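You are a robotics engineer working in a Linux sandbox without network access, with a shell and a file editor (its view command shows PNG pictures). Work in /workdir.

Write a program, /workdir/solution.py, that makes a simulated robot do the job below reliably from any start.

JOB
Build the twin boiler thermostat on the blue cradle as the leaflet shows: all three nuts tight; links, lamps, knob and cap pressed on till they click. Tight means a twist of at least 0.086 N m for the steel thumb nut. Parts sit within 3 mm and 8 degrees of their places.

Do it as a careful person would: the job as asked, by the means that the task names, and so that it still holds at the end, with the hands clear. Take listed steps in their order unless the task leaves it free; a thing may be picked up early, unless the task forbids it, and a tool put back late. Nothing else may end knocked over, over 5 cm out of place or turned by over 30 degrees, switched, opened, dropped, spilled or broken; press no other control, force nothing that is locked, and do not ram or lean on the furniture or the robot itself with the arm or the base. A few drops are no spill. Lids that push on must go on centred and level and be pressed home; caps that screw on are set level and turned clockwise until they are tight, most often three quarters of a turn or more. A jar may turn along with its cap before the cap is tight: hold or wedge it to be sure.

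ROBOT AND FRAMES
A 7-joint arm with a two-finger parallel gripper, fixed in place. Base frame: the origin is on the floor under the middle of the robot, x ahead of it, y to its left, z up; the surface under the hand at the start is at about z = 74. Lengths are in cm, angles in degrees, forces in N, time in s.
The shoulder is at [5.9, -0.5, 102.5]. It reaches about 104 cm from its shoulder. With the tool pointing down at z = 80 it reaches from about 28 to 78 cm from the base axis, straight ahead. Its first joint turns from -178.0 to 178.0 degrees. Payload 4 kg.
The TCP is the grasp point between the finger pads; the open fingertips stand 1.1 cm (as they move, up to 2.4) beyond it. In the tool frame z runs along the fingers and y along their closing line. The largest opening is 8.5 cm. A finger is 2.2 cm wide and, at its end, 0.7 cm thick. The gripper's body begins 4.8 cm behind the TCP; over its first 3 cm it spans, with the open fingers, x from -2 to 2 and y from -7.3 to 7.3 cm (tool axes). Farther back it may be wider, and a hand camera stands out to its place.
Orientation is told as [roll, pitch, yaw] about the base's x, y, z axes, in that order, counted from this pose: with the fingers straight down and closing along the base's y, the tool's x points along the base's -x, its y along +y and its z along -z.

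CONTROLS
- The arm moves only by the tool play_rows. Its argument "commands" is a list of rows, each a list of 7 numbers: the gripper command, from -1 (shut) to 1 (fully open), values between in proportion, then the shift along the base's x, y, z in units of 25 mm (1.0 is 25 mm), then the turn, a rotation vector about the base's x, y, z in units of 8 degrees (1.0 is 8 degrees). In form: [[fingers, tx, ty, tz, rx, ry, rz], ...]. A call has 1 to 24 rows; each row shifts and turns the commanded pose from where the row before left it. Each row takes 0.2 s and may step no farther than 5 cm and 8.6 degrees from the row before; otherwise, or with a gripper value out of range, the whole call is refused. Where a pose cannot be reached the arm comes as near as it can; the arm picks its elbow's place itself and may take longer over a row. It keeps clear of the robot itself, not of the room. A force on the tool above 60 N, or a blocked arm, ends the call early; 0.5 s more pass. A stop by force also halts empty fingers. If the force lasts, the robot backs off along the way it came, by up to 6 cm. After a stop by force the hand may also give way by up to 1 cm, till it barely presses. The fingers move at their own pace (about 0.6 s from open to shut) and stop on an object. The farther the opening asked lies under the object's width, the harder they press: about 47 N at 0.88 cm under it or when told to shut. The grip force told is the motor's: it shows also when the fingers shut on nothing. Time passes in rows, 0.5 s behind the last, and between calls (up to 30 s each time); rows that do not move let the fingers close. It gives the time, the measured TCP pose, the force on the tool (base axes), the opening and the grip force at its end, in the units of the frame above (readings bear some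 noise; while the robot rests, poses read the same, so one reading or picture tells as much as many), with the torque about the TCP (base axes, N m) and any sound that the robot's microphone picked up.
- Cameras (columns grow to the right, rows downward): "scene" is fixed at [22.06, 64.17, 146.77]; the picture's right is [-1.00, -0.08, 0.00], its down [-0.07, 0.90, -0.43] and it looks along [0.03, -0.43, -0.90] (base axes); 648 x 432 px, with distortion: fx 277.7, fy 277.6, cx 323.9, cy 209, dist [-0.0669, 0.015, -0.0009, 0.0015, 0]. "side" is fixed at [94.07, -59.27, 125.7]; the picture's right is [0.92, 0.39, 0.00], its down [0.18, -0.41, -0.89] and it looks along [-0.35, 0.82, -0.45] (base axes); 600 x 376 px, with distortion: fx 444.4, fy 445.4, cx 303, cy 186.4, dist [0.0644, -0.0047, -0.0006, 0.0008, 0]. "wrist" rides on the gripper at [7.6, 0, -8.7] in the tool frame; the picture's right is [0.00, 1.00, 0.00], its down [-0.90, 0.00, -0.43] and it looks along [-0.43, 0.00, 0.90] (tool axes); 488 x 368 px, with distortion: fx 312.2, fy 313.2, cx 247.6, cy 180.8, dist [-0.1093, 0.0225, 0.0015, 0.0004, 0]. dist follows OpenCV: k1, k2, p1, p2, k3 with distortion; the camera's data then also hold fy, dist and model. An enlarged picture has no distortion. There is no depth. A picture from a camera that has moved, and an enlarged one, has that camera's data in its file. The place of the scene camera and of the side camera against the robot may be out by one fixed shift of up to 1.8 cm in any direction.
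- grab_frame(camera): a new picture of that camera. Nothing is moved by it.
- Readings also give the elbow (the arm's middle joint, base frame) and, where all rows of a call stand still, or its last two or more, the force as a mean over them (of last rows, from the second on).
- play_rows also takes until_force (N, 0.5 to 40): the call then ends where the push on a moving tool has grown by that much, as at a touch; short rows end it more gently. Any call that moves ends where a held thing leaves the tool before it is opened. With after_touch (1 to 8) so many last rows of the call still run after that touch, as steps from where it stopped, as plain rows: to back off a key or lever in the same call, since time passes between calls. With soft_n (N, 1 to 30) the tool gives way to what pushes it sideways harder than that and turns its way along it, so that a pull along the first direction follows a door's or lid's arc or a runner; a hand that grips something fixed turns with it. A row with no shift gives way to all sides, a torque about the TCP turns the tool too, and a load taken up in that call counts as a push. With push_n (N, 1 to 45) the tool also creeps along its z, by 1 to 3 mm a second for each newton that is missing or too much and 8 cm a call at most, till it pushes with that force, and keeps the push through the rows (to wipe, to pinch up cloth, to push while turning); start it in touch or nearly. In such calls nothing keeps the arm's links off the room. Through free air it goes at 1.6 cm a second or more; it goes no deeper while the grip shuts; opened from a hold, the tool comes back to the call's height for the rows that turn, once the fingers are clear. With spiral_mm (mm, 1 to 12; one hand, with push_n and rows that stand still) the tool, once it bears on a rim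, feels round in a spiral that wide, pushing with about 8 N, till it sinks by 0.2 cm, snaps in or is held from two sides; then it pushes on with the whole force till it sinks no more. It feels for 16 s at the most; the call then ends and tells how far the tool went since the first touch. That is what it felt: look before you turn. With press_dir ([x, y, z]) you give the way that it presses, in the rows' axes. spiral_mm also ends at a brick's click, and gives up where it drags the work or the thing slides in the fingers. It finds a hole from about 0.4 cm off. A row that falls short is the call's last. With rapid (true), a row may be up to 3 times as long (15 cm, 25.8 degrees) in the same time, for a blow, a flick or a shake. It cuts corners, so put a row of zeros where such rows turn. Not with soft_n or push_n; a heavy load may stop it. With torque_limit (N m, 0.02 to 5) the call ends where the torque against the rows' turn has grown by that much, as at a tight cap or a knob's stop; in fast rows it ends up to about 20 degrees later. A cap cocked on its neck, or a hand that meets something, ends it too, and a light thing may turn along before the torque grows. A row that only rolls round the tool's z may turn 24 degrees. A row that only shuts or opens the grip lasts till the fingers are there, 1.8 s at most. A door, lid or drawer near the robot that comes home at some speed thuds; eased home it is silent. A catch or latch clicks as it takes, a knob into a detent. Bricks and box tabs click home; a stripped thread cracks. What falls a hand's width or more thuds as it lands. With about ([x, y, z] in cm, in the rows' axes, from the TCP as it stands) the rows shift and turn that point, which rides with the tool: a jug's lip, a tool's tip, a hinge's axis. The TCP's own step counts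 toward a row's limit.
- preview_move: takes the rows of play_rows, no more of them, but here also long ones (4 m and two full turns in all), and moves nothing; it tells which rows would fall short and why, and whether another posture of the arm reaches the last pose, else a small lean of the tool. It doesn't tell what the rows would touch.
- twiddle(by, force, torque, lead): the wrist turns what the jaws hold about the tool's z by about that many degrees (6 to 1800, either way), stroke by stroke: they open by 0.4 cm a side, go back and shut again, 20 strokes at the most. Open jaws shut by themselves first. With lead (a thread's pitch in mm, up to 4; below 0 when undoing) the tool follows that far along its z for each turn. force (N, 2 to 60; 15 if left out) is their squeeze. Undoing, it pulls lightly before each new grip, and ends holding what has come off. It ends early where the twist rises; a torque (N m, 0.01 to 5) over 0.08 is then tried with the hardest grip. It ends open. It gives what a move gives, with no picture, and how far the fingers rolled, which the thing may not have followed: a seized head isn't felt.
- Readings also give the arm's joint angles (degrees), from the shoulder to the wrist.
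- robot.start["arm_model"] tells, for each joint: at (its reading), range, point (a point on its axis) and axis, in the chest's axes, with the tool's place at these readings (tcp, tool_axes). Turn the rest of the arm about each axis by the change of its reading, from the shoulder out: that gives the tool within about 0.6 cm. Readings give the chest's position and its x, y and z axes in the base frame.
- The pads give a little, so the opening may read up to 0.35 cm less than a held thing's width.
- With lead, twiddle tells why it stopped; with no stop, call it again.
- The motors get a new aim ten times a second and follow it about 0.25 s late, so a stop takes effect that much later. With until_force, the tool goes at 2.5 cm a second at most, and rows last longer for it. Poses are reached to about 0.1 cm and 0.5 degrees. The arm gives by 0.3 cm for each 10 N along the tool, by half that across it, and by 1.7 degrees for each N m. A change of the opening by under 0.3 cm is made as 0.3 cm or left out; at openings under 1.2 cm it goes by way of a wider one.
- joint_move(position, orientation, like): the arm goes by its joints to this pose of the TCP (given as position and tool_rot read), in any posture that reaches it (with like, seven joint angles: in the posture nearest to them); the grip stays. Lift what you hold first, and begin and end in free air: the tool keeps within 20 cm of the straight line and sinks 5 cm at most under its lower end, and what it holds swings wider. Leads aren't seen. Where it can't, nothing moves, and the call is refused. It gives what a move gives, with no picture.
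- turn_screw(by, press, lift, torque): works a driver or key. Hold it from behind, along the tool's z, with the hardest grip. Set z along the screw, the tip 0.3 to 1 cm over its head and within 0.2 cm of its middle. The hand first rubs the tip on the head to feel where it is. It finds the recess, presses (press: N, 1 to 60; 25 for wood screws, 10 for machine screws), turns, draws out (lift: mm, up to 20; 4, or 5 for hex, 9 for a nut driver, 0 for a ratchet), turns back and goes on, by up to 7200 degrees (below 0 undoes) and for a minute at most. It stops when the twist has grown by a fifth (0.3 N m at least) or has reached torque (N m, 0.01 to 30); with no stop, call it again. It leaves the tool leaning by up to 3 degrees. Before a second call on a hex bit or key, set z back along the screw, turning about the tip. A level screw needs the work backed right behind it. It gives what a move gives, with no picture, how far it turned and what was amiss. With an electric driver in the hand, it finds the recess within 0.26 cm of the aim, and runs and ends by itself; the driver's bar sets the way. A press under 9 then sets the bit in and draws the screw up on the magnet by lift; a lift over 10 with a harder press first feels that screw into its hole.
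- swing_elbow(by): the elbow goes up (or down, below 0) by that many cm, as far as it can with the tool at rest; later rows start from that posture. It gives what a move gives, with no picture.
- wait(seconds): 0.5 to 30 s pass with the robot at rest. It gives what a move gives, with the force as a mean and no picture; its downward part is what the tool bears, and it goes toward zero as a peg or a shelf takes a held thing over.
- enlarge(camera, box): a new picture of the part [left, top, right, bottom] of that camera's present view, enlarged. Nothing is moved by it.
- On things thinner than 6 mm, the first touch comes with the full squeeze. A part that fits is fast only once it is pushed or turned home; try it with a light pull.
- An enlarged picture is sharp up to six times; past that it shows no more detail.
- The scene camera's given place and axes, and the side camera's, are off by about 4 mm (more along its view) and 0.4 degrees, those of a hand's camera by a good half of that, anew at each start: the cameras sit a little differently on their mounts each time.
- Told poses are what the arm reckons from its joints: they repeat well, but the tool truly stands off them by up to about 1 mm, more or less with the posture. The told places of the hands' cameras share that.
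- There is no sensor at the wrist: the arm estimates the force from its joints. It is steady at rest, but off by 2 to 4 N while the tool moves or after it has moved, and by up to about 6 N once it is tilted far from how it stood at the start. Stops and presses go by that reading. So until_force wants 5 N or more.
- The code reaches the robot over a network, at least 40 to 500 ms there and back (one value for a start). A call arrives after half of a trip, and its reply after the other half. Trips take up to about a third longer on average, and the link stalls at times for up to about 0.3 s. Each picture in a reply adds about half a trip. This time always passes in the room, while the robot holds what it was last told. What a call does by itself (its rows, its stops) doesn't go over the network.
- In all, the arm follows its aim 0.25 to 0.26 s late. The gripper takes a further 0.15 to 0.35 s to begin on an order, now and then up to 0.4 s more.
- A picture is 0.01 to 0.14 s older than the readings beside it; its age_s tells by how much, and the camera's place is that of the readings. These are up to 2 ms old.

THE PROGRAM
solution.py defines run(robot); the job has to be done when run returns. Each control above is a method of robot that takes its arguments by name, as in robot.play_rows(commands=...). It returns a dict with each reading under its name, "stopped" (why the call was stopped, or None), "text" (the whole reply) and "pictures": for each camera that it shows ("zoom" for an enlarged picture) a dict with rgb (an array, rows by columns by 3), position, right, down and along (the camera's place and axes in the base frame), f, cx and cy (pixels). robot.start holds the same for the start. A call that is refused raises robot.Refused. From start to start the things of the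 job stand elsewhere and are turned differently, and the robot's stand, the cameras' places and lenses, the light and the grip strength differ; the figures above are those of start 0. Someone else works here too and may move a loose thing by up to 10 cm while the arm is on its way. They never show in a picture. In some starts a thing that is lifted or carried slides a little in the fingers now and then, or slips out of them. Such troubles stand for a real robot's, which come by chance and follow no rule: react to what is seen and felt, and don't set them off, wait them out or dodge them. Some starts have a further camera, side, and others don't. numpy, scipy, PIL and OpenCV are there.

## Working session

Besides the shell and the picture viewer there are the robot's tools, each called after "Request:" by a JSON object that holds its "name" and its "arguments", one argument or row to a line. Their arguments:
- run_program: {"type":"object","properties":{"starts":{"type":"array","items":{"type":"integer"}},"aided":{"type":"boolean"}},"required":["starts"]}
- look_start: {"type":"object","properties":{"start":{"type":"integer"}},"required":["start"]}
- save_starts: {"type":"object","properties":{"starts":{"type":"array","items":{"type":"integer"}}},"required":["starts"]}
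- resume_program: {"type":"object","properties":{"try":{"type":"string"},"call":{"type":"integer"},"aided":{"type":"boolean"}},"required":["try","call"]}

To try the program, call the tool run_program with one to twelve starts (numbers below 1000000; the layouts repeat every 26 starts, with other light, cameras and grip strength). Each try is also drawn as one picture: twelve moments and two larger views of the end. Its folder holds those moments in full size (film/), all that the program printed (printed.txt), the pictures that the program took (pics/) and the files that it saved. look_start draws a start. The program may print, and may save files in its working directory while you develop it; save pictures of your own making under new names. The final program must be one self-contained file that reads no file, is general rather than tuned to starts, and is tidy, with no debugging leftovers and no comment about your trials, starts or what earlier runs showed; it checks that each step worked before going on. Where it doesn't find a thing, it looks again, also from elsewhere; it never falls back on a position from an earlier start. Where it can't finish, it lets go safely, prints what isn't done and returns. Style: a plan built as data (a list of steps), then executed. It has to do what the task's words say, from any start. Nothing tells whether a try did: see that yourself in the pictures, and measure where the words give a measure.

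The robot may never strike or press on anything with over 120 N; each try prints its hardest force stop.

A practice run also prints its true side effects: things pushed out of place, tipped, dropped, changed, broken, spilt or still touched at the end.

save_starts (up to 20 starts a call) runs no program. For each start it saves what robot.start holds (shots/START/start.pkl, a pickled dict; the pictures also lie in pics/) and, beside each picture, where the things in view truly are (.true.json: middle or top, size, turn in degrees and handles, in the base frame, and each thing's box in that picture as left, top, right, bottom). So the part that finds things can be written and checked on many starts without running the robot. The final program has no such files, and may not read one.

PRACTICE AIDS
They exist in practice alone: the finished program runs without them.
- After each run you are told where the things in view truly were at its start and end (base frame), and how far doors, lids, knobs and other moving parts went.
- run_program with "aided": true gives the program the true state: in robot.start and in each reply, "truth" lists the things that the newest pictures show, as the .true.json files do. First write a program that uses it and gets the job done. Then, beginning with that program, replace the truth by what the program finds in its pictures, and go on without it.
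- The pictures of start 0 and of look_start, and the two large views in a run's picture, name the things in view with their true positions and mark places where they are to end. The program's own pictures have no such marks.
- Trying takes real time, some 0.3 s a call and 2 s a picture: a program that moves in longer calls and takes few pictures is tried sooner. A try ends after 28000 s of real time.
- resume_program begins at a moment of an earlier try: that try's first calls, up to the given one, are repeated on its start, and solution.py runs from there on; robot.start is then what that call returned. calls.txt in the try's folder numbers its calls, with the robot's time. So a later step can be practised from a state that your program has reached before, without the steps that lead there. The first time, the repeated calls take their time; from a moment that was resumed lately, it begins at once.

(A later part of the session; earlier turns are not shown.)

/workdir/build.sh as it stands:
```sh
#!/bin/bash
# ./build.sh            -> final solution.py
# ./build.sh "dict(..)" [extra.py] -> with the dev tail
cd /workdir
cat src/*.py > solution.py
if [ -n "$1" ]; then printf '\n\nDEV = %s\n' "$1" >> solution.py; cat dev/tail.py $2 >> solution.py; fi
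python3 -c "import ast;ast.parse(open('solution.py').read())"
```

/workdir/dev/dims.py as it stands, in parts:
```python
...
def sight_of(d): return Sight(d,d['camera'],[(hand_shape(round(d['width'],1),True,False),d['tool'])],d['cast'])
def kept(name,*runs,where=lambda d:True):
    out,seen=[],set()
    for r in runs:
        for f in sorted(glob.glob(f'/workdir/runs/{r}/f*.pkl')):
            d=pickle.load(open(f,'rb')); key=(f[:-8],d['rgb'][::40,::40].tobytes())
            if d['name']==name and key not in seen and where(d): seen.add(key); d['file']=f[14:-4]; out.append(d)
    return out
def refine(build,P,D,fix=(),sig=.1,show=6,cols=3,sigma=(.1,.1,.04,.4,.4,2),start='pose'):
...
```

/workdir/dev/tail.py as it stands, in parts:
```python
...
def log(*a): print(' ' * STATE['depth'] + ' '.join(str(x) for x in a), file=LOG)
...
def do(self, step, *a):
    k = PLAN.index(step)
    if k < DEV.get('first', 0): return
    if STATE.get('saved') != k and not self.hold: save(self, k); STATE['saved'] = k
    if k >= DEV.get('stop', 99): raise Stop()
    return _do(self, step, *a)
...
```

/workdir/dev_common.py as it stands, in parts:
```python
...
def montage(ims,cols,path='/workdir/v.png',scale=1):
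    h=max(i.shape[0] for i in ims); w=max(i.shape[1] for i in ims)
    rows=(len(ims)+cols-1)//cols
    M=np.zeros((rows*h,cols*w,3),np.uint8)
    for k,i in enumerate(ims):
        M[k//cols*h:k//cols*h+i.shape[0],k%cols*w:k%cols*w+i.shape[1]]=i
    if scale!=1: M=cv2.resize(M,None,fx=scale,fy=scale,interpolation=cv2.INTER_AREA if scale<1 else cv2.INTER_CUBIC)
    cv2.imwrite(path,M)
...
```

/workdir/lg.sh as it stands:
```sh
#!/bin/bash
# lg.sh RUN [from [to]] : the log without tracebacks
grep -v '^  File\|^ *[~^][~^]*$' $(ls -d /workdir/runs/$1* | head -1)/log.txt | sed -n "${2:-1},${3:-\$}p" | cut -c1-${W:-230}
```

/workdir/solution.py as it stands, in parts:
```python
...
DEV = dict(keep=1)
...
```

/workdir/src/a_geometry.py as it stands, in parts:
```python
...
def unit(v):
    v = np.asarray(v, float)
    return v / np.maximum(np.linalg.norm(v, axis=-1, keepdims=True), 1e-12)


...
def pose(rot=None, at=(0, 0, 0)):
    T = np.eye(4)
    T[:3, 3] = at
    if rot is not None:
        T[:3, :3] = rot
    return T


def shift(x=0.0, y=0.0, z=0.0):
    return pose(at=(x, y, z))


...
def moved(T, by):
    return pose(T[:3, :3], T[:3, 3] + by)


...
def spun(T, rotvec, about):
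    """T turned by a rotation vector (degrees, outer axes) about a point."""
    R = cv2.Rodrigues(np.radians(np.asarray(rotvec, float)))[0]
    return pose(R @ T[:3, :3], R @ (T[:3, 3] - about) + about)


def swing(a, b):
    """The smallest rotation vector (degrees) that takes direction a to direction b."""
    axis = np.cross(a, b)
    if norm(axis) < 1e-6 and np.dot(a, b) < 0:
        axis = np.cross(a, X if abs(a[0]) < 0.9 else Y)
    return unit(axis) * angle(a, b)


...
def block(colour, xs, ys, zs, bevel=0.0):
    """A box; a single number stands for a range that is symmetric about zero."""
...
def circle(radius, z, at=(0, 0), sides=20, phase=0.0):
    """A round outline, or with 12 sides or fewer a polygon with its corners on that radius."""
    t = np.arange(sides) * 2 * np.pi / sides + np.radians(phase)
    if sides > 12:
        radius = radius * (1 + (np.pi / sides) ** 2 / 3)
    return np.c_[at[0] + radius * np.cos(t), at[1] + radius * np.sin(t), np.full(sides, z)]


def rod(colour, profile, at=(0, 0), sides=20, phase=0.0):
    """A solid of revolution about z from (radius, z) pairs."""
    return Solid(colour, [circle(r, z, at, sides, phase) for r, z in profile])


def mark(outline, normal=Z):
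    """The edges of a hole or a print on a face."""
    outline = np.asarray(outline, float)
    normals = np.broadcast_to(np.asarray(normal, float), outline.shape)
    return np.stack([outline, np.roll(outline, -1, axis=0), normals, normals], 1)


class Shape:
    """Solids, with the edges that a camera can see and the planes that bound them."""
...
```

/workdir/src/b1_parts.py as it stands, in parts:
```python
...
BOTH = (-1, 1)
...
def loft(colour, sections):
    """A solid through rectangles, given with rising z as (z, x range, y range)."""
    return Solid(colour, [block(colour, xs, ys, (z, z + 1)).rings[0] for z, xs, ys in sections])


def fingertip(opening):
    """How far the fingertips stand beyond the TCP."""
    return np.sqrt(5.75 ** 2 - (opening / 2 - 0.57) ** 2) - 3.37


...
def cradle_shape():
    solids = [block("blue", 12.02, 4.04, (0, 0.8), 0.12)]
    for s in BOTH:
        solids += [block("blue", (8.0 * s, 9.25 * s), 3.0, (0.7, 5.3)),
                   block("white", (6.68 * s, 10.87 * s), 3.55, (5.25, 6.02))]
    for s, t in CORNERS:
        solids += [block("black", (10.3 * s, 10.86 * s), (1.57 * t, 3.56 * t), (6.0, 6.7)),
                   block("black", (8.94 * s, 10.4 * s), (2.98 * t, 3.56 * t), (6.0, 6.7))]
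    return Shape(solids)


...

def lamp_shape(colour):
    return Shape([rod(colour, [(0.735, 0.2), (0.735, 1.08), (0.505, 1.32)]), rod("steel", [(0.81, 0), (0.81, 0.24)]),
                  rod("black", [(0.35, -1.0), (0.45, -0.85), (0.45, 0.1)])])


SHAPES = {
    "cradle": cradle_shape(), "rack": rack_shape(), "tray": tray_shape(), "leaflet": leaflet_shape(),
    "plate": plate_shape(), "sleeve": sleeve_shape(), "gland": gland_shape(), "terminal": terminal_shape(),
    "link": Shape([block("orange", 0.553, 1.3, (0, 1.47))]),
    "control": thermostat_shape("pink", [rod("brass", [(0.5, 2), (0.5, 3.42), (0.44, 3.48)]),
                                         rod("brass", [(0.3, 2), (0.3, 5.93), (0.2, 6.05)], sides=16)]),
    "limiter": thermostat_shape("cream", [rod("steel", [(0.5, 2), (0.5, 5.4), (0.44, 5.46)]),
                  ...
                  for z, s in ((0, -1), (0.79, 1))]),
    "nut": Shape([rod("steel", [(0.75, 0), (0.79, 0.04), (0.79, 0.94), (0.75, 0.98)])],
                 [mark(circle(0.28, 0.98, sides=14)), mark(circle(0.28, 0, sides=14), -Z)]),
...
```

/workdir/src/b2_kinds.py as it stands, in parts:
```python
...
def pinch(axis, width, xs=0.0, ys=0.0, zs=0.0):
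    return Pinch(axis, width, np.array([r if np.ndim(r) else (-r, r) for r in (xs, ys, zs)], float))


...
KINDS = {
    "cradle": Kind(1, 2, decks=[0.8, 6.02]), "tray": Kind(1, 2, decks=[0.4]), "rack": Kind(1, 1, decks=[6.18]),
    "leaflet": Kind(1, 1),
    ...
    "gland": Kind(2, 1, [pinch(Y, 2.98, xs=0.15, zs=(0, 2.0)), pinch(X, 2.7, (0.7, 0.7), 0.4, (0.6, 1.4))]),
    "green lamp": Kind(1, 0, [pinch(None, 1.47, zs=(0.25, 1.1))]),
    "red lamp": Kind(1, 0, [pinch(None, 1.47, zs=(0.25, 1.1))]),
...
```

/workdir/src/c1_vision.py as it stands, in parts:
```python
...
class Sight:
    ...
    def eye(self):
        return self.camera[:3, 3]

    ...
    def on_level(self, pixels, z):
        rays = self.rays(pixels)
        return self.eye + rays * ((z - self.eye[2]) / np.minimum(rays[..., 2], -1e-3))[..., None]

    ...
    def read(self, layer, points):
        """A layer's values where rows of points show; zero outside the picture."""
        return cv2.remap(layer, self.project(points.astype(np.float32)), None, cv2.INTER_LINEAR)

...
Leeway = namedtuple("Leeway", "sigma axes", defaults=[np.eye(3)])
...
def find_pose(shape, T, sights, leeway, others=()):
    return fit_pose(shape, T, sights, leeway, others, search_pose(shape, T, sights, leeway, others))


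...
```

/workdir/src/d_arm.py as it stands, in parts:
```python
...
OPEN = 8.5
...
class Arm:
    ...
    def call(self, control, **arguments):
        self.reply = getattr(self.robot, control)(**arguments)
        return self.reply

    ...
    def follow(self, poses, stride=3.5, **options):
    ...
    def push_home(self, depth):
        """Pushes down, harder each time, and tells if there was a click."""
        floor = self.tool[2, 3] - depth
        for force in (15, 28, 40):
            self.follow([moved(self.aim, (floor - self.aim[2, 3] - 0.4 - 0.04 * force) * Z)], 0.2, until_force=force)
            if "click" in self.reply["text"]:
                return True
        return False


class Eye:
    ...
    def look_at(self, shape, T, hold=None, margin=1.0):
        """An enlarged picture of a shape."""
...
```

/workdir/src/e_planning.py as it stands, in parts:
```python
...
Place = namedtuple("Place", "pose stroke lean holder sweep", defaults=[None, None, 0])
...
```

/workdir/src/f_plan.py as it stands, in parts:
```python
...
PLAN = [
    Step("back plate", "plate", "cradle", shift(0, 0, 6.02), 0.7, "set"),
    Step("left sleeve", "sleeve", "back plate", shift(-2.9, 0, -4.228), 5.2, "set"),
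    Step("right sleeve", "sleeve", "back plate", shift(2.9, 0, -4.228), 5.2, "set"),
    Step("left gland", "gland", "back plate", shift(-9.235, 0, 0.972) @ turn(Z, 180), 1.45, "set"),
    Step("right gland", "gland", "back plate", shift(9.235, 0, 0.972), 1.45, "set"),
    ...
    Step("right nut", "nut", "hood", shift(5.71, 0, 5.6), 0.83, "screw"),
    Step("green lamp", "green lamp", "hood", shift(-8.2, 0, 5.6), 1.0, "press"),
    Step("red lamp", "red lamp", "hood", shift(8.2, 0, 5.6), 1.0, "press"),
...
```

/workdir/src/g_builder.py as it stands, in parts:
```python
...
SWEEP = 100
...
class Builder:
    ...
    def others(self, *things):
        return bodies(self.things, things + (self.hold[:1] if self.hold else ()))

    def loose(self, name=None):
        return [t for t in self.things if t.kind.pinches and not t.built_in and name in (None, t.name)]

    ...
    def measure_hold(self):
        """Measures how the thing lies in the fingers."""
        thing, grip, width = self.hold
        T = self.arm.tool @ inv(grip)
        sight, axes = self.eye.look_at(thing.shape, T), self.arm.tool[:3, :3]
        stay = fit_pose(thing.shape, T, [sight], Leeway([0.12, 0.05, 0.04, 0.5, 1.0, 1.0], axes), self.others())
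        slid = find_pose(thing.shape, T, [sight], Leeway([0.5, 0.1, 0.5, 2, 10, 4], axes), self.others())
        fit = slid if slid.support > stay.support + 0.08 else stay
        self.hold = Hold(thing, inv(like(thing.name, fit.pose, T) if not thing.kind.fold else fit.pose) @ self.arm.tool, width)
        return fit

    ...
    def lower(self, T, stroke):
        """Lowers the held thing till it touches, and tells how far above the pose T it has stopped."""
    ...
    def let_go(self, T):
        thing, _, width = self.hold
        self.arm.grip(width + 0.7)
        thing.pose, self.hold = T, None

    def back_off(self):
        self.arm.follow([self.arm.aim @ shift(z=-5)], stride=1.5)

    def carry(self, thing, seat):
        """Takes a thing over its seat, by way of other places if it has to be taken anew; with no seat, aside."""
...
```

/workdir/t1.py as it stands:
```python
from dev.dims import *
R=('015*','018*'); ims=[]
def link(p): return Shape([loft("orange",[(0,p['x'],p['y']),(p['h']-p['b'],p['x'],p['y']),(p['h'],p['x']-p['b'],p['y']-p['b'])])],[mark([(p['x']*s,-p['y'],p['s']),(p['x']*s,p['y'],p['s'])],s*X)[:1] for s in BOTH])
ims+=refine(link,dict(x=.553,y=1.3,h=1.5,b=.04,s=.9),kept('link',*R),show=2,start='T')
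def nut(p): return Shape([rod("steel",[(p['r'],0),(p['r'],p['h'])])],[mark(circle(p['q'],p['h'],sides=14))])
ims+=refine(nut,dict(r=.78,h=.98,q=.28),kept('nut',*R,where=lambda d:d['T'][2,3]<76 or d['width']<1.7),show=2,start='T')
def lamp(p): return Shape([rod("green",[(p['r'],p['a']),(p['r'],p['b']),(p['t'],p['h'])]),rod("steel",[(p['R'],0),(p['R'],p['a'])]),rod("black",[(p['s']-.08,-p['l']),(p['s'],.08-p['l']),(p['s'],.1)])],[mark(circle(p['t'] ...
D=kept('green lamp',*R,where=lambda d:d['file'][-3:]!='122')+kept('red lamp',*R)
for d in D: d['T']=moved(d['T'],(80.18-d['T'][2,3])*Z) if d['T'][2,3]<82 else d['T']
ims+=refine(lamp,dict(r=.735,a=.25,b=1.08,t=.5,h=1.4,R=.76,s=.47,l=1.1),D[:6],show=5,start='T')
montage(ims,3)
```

View /workdir/v.png

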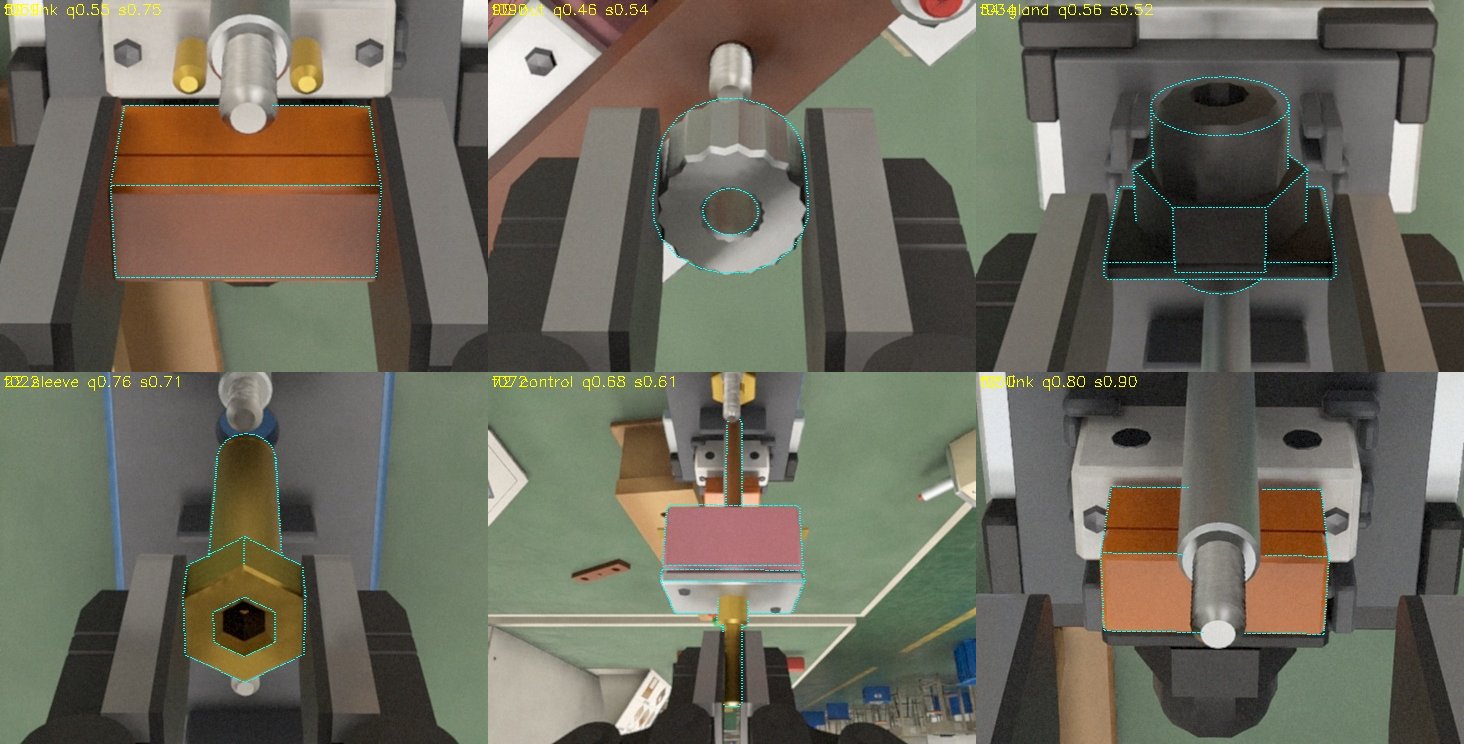

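```bash
cd /workdir && sed -i "s/            if d\['name'\]==name and key not in seen and where(d): seen.add(key); d\['file'\]=f\[14:-4\]; out.append(d)/            d['file']=f[14:-4]\n            if d['name']==name and key not in seen and where(d): seen.add(key); out.append(d)/" dev/dims.py && sed -i "s/start='T')\ndef nut//; s/kept('link',\*R),show=2/kept('link',*R),show=1/; s/d\['width'\]<1.7),show=2/d['width']<1.7),show=1/; s/D\[:6\],show=5/D[:6],show=4/" t1.py && python3 t1.py && echo ok
```

```text
13 pics med 0.29 x=0.537 y=1.302 h=1.522? b=0.018? s=0.913 dz [-0.03 -0.03  0.09  0.01 -0.1   0.03  0.   -0.04  0.07  0.    0.02 -0.05  0.03]
8 pics med 0.79 r=0.764 h=0.920 q=0.288 dz [-0.    0.03 -0.01  0.02 -0.    0.   -0.01  0.  ]
5 pics med 0.33 r=0.749 a=0.143 b=1.024 t=0.508 h=1.269 R=0.748 s=0.512 l=1.201? dz [ 0.    0.   -0.02  0.02  0.01]
ok
```

View /workdir/v.png

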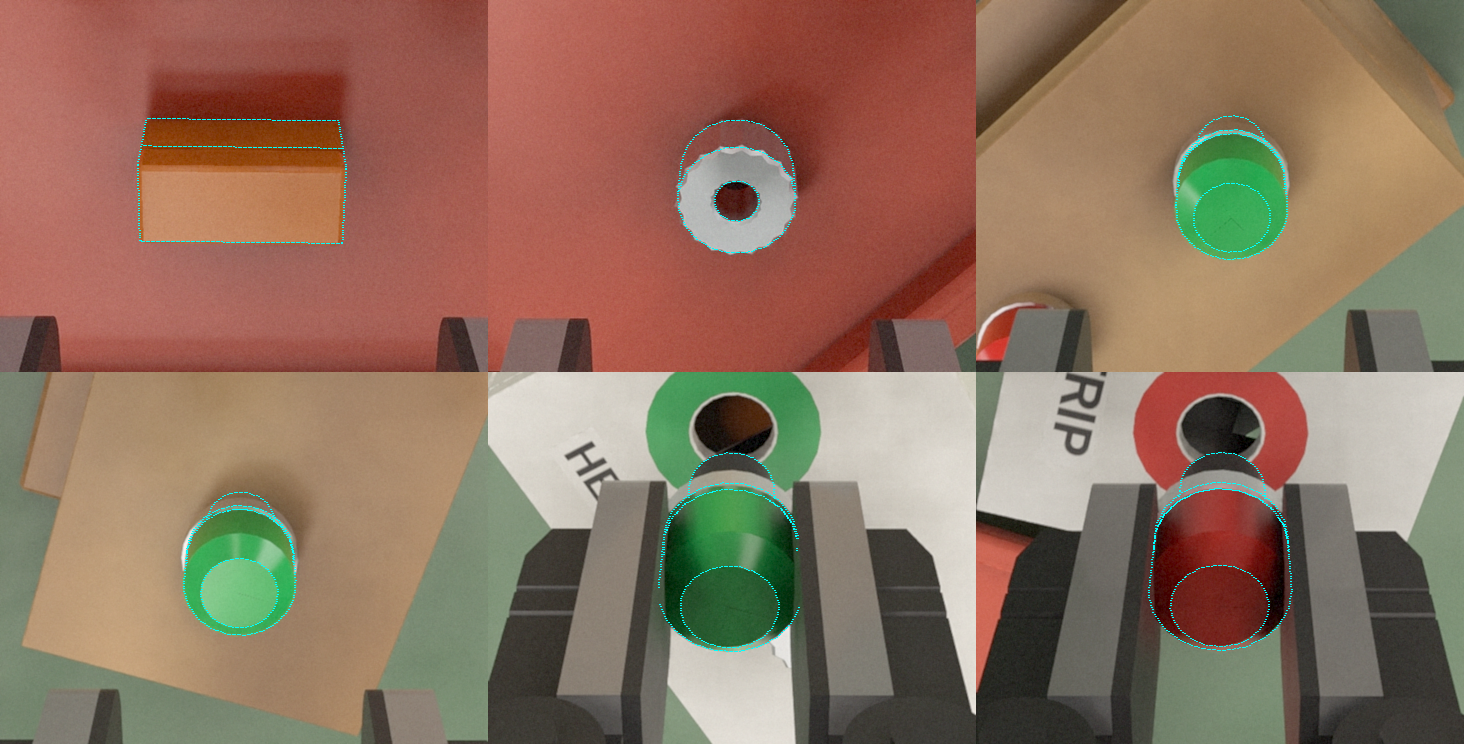

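```bash
cd /workdir && cat > t1.py <<'EOF'
from dev.dims import *
R=('015*','018*'); ims=[]
def lamp(p): return Shape([rod("green",[(p['r'],p['a']),(p['r'],p['b']),(p['t'],p['h'])]),rod("steel",[(p['R'],0),(p['R'],p['a'])]),rod("black",[(p['s']-p['c'],-p['l']),(p['s'],p['c']-p['l']),(p['s'],.0)])],[mark(circle(p['t'],p['h']))])
P=dict(r=.75,a=.3,b=1.18,t=.5,h=1.42,R=.8,s=.48,l=1.0,c=.1)
D=kept('green lamp',*R)+kept('red lamp',*R)
for d in D:
    d['T']=moved(d['T'],(80.18-d['T'][2,3])*Z) if d['T'][2,3]<82 else d['T']
    s=sight_of(d); O=[(SHAPES[a],b) for a,b in d['others']]
    if d['file'][-3:]=='122':
        hz=d['T'][2,3]; a=s.on_level([222,185],hz+.5); b=s.on_level([200,300],hz+.8); ax=unit(b-a); o=s.on_level([207,258],hz+.8)
        T=spun(pose(at=o),swing(Z,ax),o); d['T']=find_pose(lamp(P),T,[s],Leeway([.2,.2,.03,5,5,5]),O).pose
    else: d['T']=find_pose(lamp(P),d['T'],[s],Leeway([.1,.1,.02,.3,.3,.01]),O).pose
ims+=refine(lamp,P,D[:6],show=6,start='T',sig=.05)
montage([ims[i] for i in (1,2,3)],3)
EOF
python3 t1.py
```

```text
6 pics med 0.39 r=0.746 a=0.334 b=1.188 t=0.502 h=1.441 R=0.749 s=0.486 l=1.071? c=0.102? dz [-0.02 -0.02  0.11 -0.02 -0.01 -0.01]
```

View /workdir/v.png

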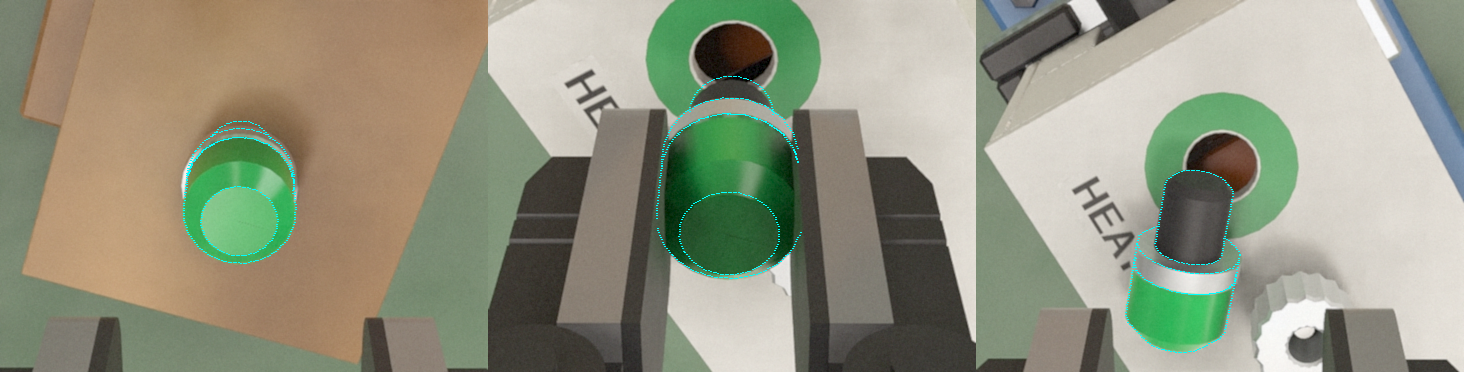

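```bash
cd /workdir && python3 - <<'EOF'
def sub(p,*pairs):
    s=open(p).read()
    for a,b in zip(pairs[::2],pairs[1::2]):
        assert a in s,(p,a); s=s.replace(a,b)
    open(p,'w').write(s)
open('dev/ed.py','w').write('''def sub(p,*pairs):
    p='/workdir/'+p; s=open(p).read()
    for a,b in zip(pairs[::2],pairs[1::2]):
        assert a in s,(p,a); s=s.replace(a,b)
    open(p,'w').write(s)
def between(p,a,b,new):
    p='/workdir/'+p; s=open(p).read(); i=s.index(a); j=s.index(b,i) if b else len(s); open(p,'w').write(s[:i]+new+s[j:])
''')
from dev.ed import *
between('src/b1_parts.py','def lamp_shape','SHAPES = {','''def lamp_shape(colour):
    return Shape([rod(colour, [(0.747, 0.33), (0.747, 1.19), (0.502, 1.44)]), rod("steel", [(0.75, 0), (0.75, 0.33)]),
                  rod("black", [(0.385, -1.07), (0.486, -0.97), (0.486, 0.1)])], [mark(circle(0.502, 1.44))])


def link_shape():
    seams = [mark([(0.54 * s, -1.3, 0.913), (0.54 * s, 1.3, 0.913)], s * X)[:1] for s in BOTH]
    return Shape([loft("orange", [(0, 0.54, 1.3), (1.47, 0.54, 1.3), (1.53, 0.48, 1.24)])], seams)


''')
sub('src/b1_parts.py','"link": Shape([block("orange", 0.553, 1.3, (0, 1.47))]),','"link": link_shape(),',
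 '[(0.75, 0), (0.79, 0.04), (0.79, 0.94), (0.75, 0.98)]','[(0.71, 0), (0.765, 0.06), (0.765, 0.98)]',
 '(0.7, 5.3)','(0.7, 5.48)','(5.25, 6.02)','(5.43, 6.2)','(6.0, 6.7)','(6.18, 6.88)')
sub('src/b2_kinds.py','decks=[0.8, 6.02]','decks=[0.8, 6.2]','pinch(None, 1.47, zs=(0.25, 1.1))','pinch(None, 1.49, zs=(0.1, 1.19))')
sub('src/f_plan.py','shift(0, 0, 6.02)','shift(0, 0, 6.2)','5.6), 1.0, "press"','5.6), 1.07, "press"')
sub('src/g_builder.py','Leeway([0.12, 0.05, 0.04, 0.5, 1.0, 1.0], axes)','Leeway([0.05, 0.05, 0.07, 0.5, 1.0, 1.0], axes)','Leeway([0.5, 0.1, 0.5, 2, 10, 4], axes)','Leeway([0.15, 0.05, 0.5, 1, 8, 2], axes)')
sub('src/d_arm.py','"click" in self.reply["text"]','"snap" in self.reply["text"]')
sub('dev/tail.py',"    if k < DEV.get('first', 0): return\n","    if k < DEV.get('first', 0) or k not in DEV.get('only', range(99)): return\n")
EOF
cat > dev/x7.py <<'EOF'

def extra(b):
    arm = b.arm; step = PLAN[14]; holder = b.built['hood']
    seat = Place(holder.pose @ step.seat, step.stroke, 5, holder, SWEEP)
    nut = b.loose('nut')[0]; T = b.carry(nut, seat); width = 1.58
    b.lower(T, step.stroke)
    start, axis = arm.aim, T[:3, 3]
    arm.follow([moved(spun(start, -SWEEP * Z, axis), -0.2 * Z)])
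    b.let_go(T)
    home = pose(start[:3, :3], axis + (fingertip(width) + 0.3) * Z)
    def look():
        s = b.eye.look_at(nut.shape, T); fit = find_pose(nut.shape, moved(T, 0.25 * Z), [s], Leeway([.02, .02, .25, .3, .3, .01]), b.others(nut))
        log('HEIGHT', round(fit.pose[2, 3] - T[2, 3], 3))
    g = lambda w: 2 * w / OPEN - 1
    z = [0] * 5
    one = [[g(width - .3), *z, 0]] + [[g(width - .3), *z, -2.5]] * 5 + [[g(width + .7), *z, 0]] + [[g(width + .7), *z, 2.5]] * 5
    for k in range(12):
        arm.follow([home]); look()
        if k in (0, 3, 7, 11):
            log(arm.call('twiddle', by=100, force=15, torque=0.12, lead=0.8)['text'].split('chest axes')[1][50:]); arm.aim = arm.tool
            arm.follow([home])
        arm.call('play_rows', commands=one * 2)
    arm.follow([home]); look(); b.back_off()
EOF
./build.sh "dict(only=[0,13],keep=1,state='/workdir/runs/012_start2/state_0.pkl')" dev/x7.py
```

```text
(no output)
```

Request:
{"name": "resume_program", "arguments": {
  "try": "012_start2",
  "call": 29
}}

```text
start 2: the program ran to its end; ended at 316 s after 103 calls; force stops 0; side effects: none; picture: runs/019_start2/film.png
truly, at the start (base frame, cm): back plate middle [18.1, 42.8, 77.7], turned -3.0 degrees; brass immersion sleeve middle [7.2, 71.6, 77.0], turned 71.0 degrees; brass immersion sleeve middle [33.6, 20.7, 77.0], turned -66.0 degrees; control thermostat middle [46.4, 40.2, 75.7], turned 80.0 degrees; safety limiter middle [44.5, 48.3, 76.1], turned -164.0 degrees; clamp bar middle [4.2, 53.8, 74.4], turned 149.0 degrees; terminal block middle [51.7, 20.4, 75.7], turned -45.0 degrees; cable gland middle [59.2, 12.9, 75.4], turned -45.0 degrees; terminal block middle [55.2, 16.9, 75.7], turned -45.0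 degrees; cable gland middle [63.1, 9.0, 75.4], turned -45.0 degrees; housing hood middle [65.5, 21.0, 76.8], turned -45.0 degrees; link plug middle [47.1, 15.8, 75.1], turned -45.0 degrees; link plug middle [50.6, 12.3, 75.1], turned -45.0 degrees; steel thumb nut middle [44.8, 11.4, 74.9], turned -45.0 degrees; steel thumb nut middle [48.7, 7.6, 74.9], turned -45.0 degrees; steel thumb nut middle [52.6, 3.7, 74.9], turned -45.0 degrees
truly, at the end (base frame, cm): back plate middle [41.7, 34.7, 83.9], turned -45.0 degrees; brass immersion sleeve middle [7.2, 71.6, 77.0], turned 71.0 degrees; brass immersion sleeve middle [33.6, 20.7, 77.0], turned -66.0 degrees; control thermostat middle [46.4, 40.2, 75.7], turned 80.0 degrees; safety limiter middle [44.5, 48.3, 76.1], turned -164.0 degrees; clamp bar middle [4.2, 53.8, 74.4], turned 149.0 degrees; terminal block middle [51.7, 20.4, 75.7], turned -45.0 degrees; cable gland middle [59.2, 12.9, 75.4], turned -45.0 degrees; terminal block middle [55.2, 16.9, 75.7], turned -45.0 degrees; cable gland middle [63.1, 9.0, 75.4], turned -45.0 degrees; housing hood middle [41.6, 34.7, 84.0], turned -45.0 degrees; link plug middle [47.1, 15.8, 75.1], turned -45.0 degrees; link plug middle [50.6, 12.3, 75.1], turned -45.0 degrees; steel thumb nut middle [44.8, 11.4, 74.9], turned -45.0 degrees; steel thumb nut middle [37.7, 38.7, 87.3], turned -93.0 degrees; steel thumb nut middle [52.6, 3.7, 74.9], turned -45.0 degrees
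real 248 s, calls 132
```

```bash
cd /workdir && W=330 ./lg.sh 019 | awk '/> carry nut/{p=1} p' | grep 'HEIGHT\|twid\|play 24\|lower\|heard\|Error' | sed 's/ j3 [-0-9]*//; s/ F \[[^]]*\]//; s/ M \[[^]]*\]//' | tail -42; ./lg.sh 019 | grep '= lower\|cradle q'
```

```text
  #70 play 24  t116 [48.52, 13.82, 92.02] w 2.6 0.0 
> lower (79s)
= lower 0.7
HEIGHT 0.492
#88 twid 0 {'by': 100, 'force': 15, 'torque': 0.12, 'lead': 0.8} t155 [37.58, 38.67, 89.65] w 2.44 0.1 fingers rolled: 100.0 strokes: 2
#90 play 24  t167 [37.55, 38.81, 89.56] w 2.31 0.1 
HEIGHT 0.472
#93 play 24  t177 [37.56, 38.82, 89.51] w 2.31 0.0 
HEIGHT 0.423
#96 play 24  t187 [37.6, 38.82, 89.56] w 2.31 0.0 
HEIGHT 0.353
#99 twid 0 {'by': 100, 'force': 15, 'torque': 0.12, 'lead': 0.8} t196 [37.61, 38.65, 89.53] w 2.37 0.0 fingers rolled: 100.0 strokes: 2
#101 play 24  t208 [37.7, 38.77, 89.59] w 2.31 0.1 
HEIGHT 0.227
#104 play 24  t218 [37.65, 38.77, 89.59] w 2.31 0.2 
HEIGHT 0.18
#107 play 24  t228 [37.62, 38.76, 89.55] w 2.31 0.1 
HEIGHT 0.201
#110 play 24  t238 [37.6, 38.75, 89.54] w 2.31 0.0 
HEIGHT 0.166
#113 twid 0 {'by': 100, 'force': 15, 'torque': 0.12, 'lead': 0.8} t248 [37.57, 38.75, 89.43] w 2.37 0.0 fingers rolled: 100.0 strokes: 2
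#115 play 24  t259 [37.61, 38.69, 89.62] w 2.31 0.0 
HEIGHT 0.155
#118 play 24  t269 [37.57, 38.77, 89.61] w 2.31 0.1 
HEIGHT 0.058
#121 play 24  t279 [37.61, 38.73, 89.64] w 2.31 0.0 
HEIGHT -0.017
#124 play 24  t289 [37.65, 38.75, 89.57] w 2.31 0.1 
HEIGHT -0.046
#127 twid 0 {'by': 100, 'force': 15, 'torque': 0.12, 'lead': 0.8} t302 [37.56, 38.68, 89.51] w 2.37 0.0 fingers rolled: 2.0 strokes: 2 stopped: the twist at the wrist rose to the torque asked for
#129 play 24  t312 [37.44, 38.71, 89.47] w 2.31 0.1 
HEIGHT -0.001
   f003 cradle q0.75 s0.59 v0.41 [ 0.01 -0.03  0.13  0.    0.03 -0.01]
   f004 cradle q0.75 s0.59 v0.41 [ 0.01 -0.03  0.13  0.    0.03 -0.01]
   = lower -0.1
   = lower -0.08
= lower 0.7
```

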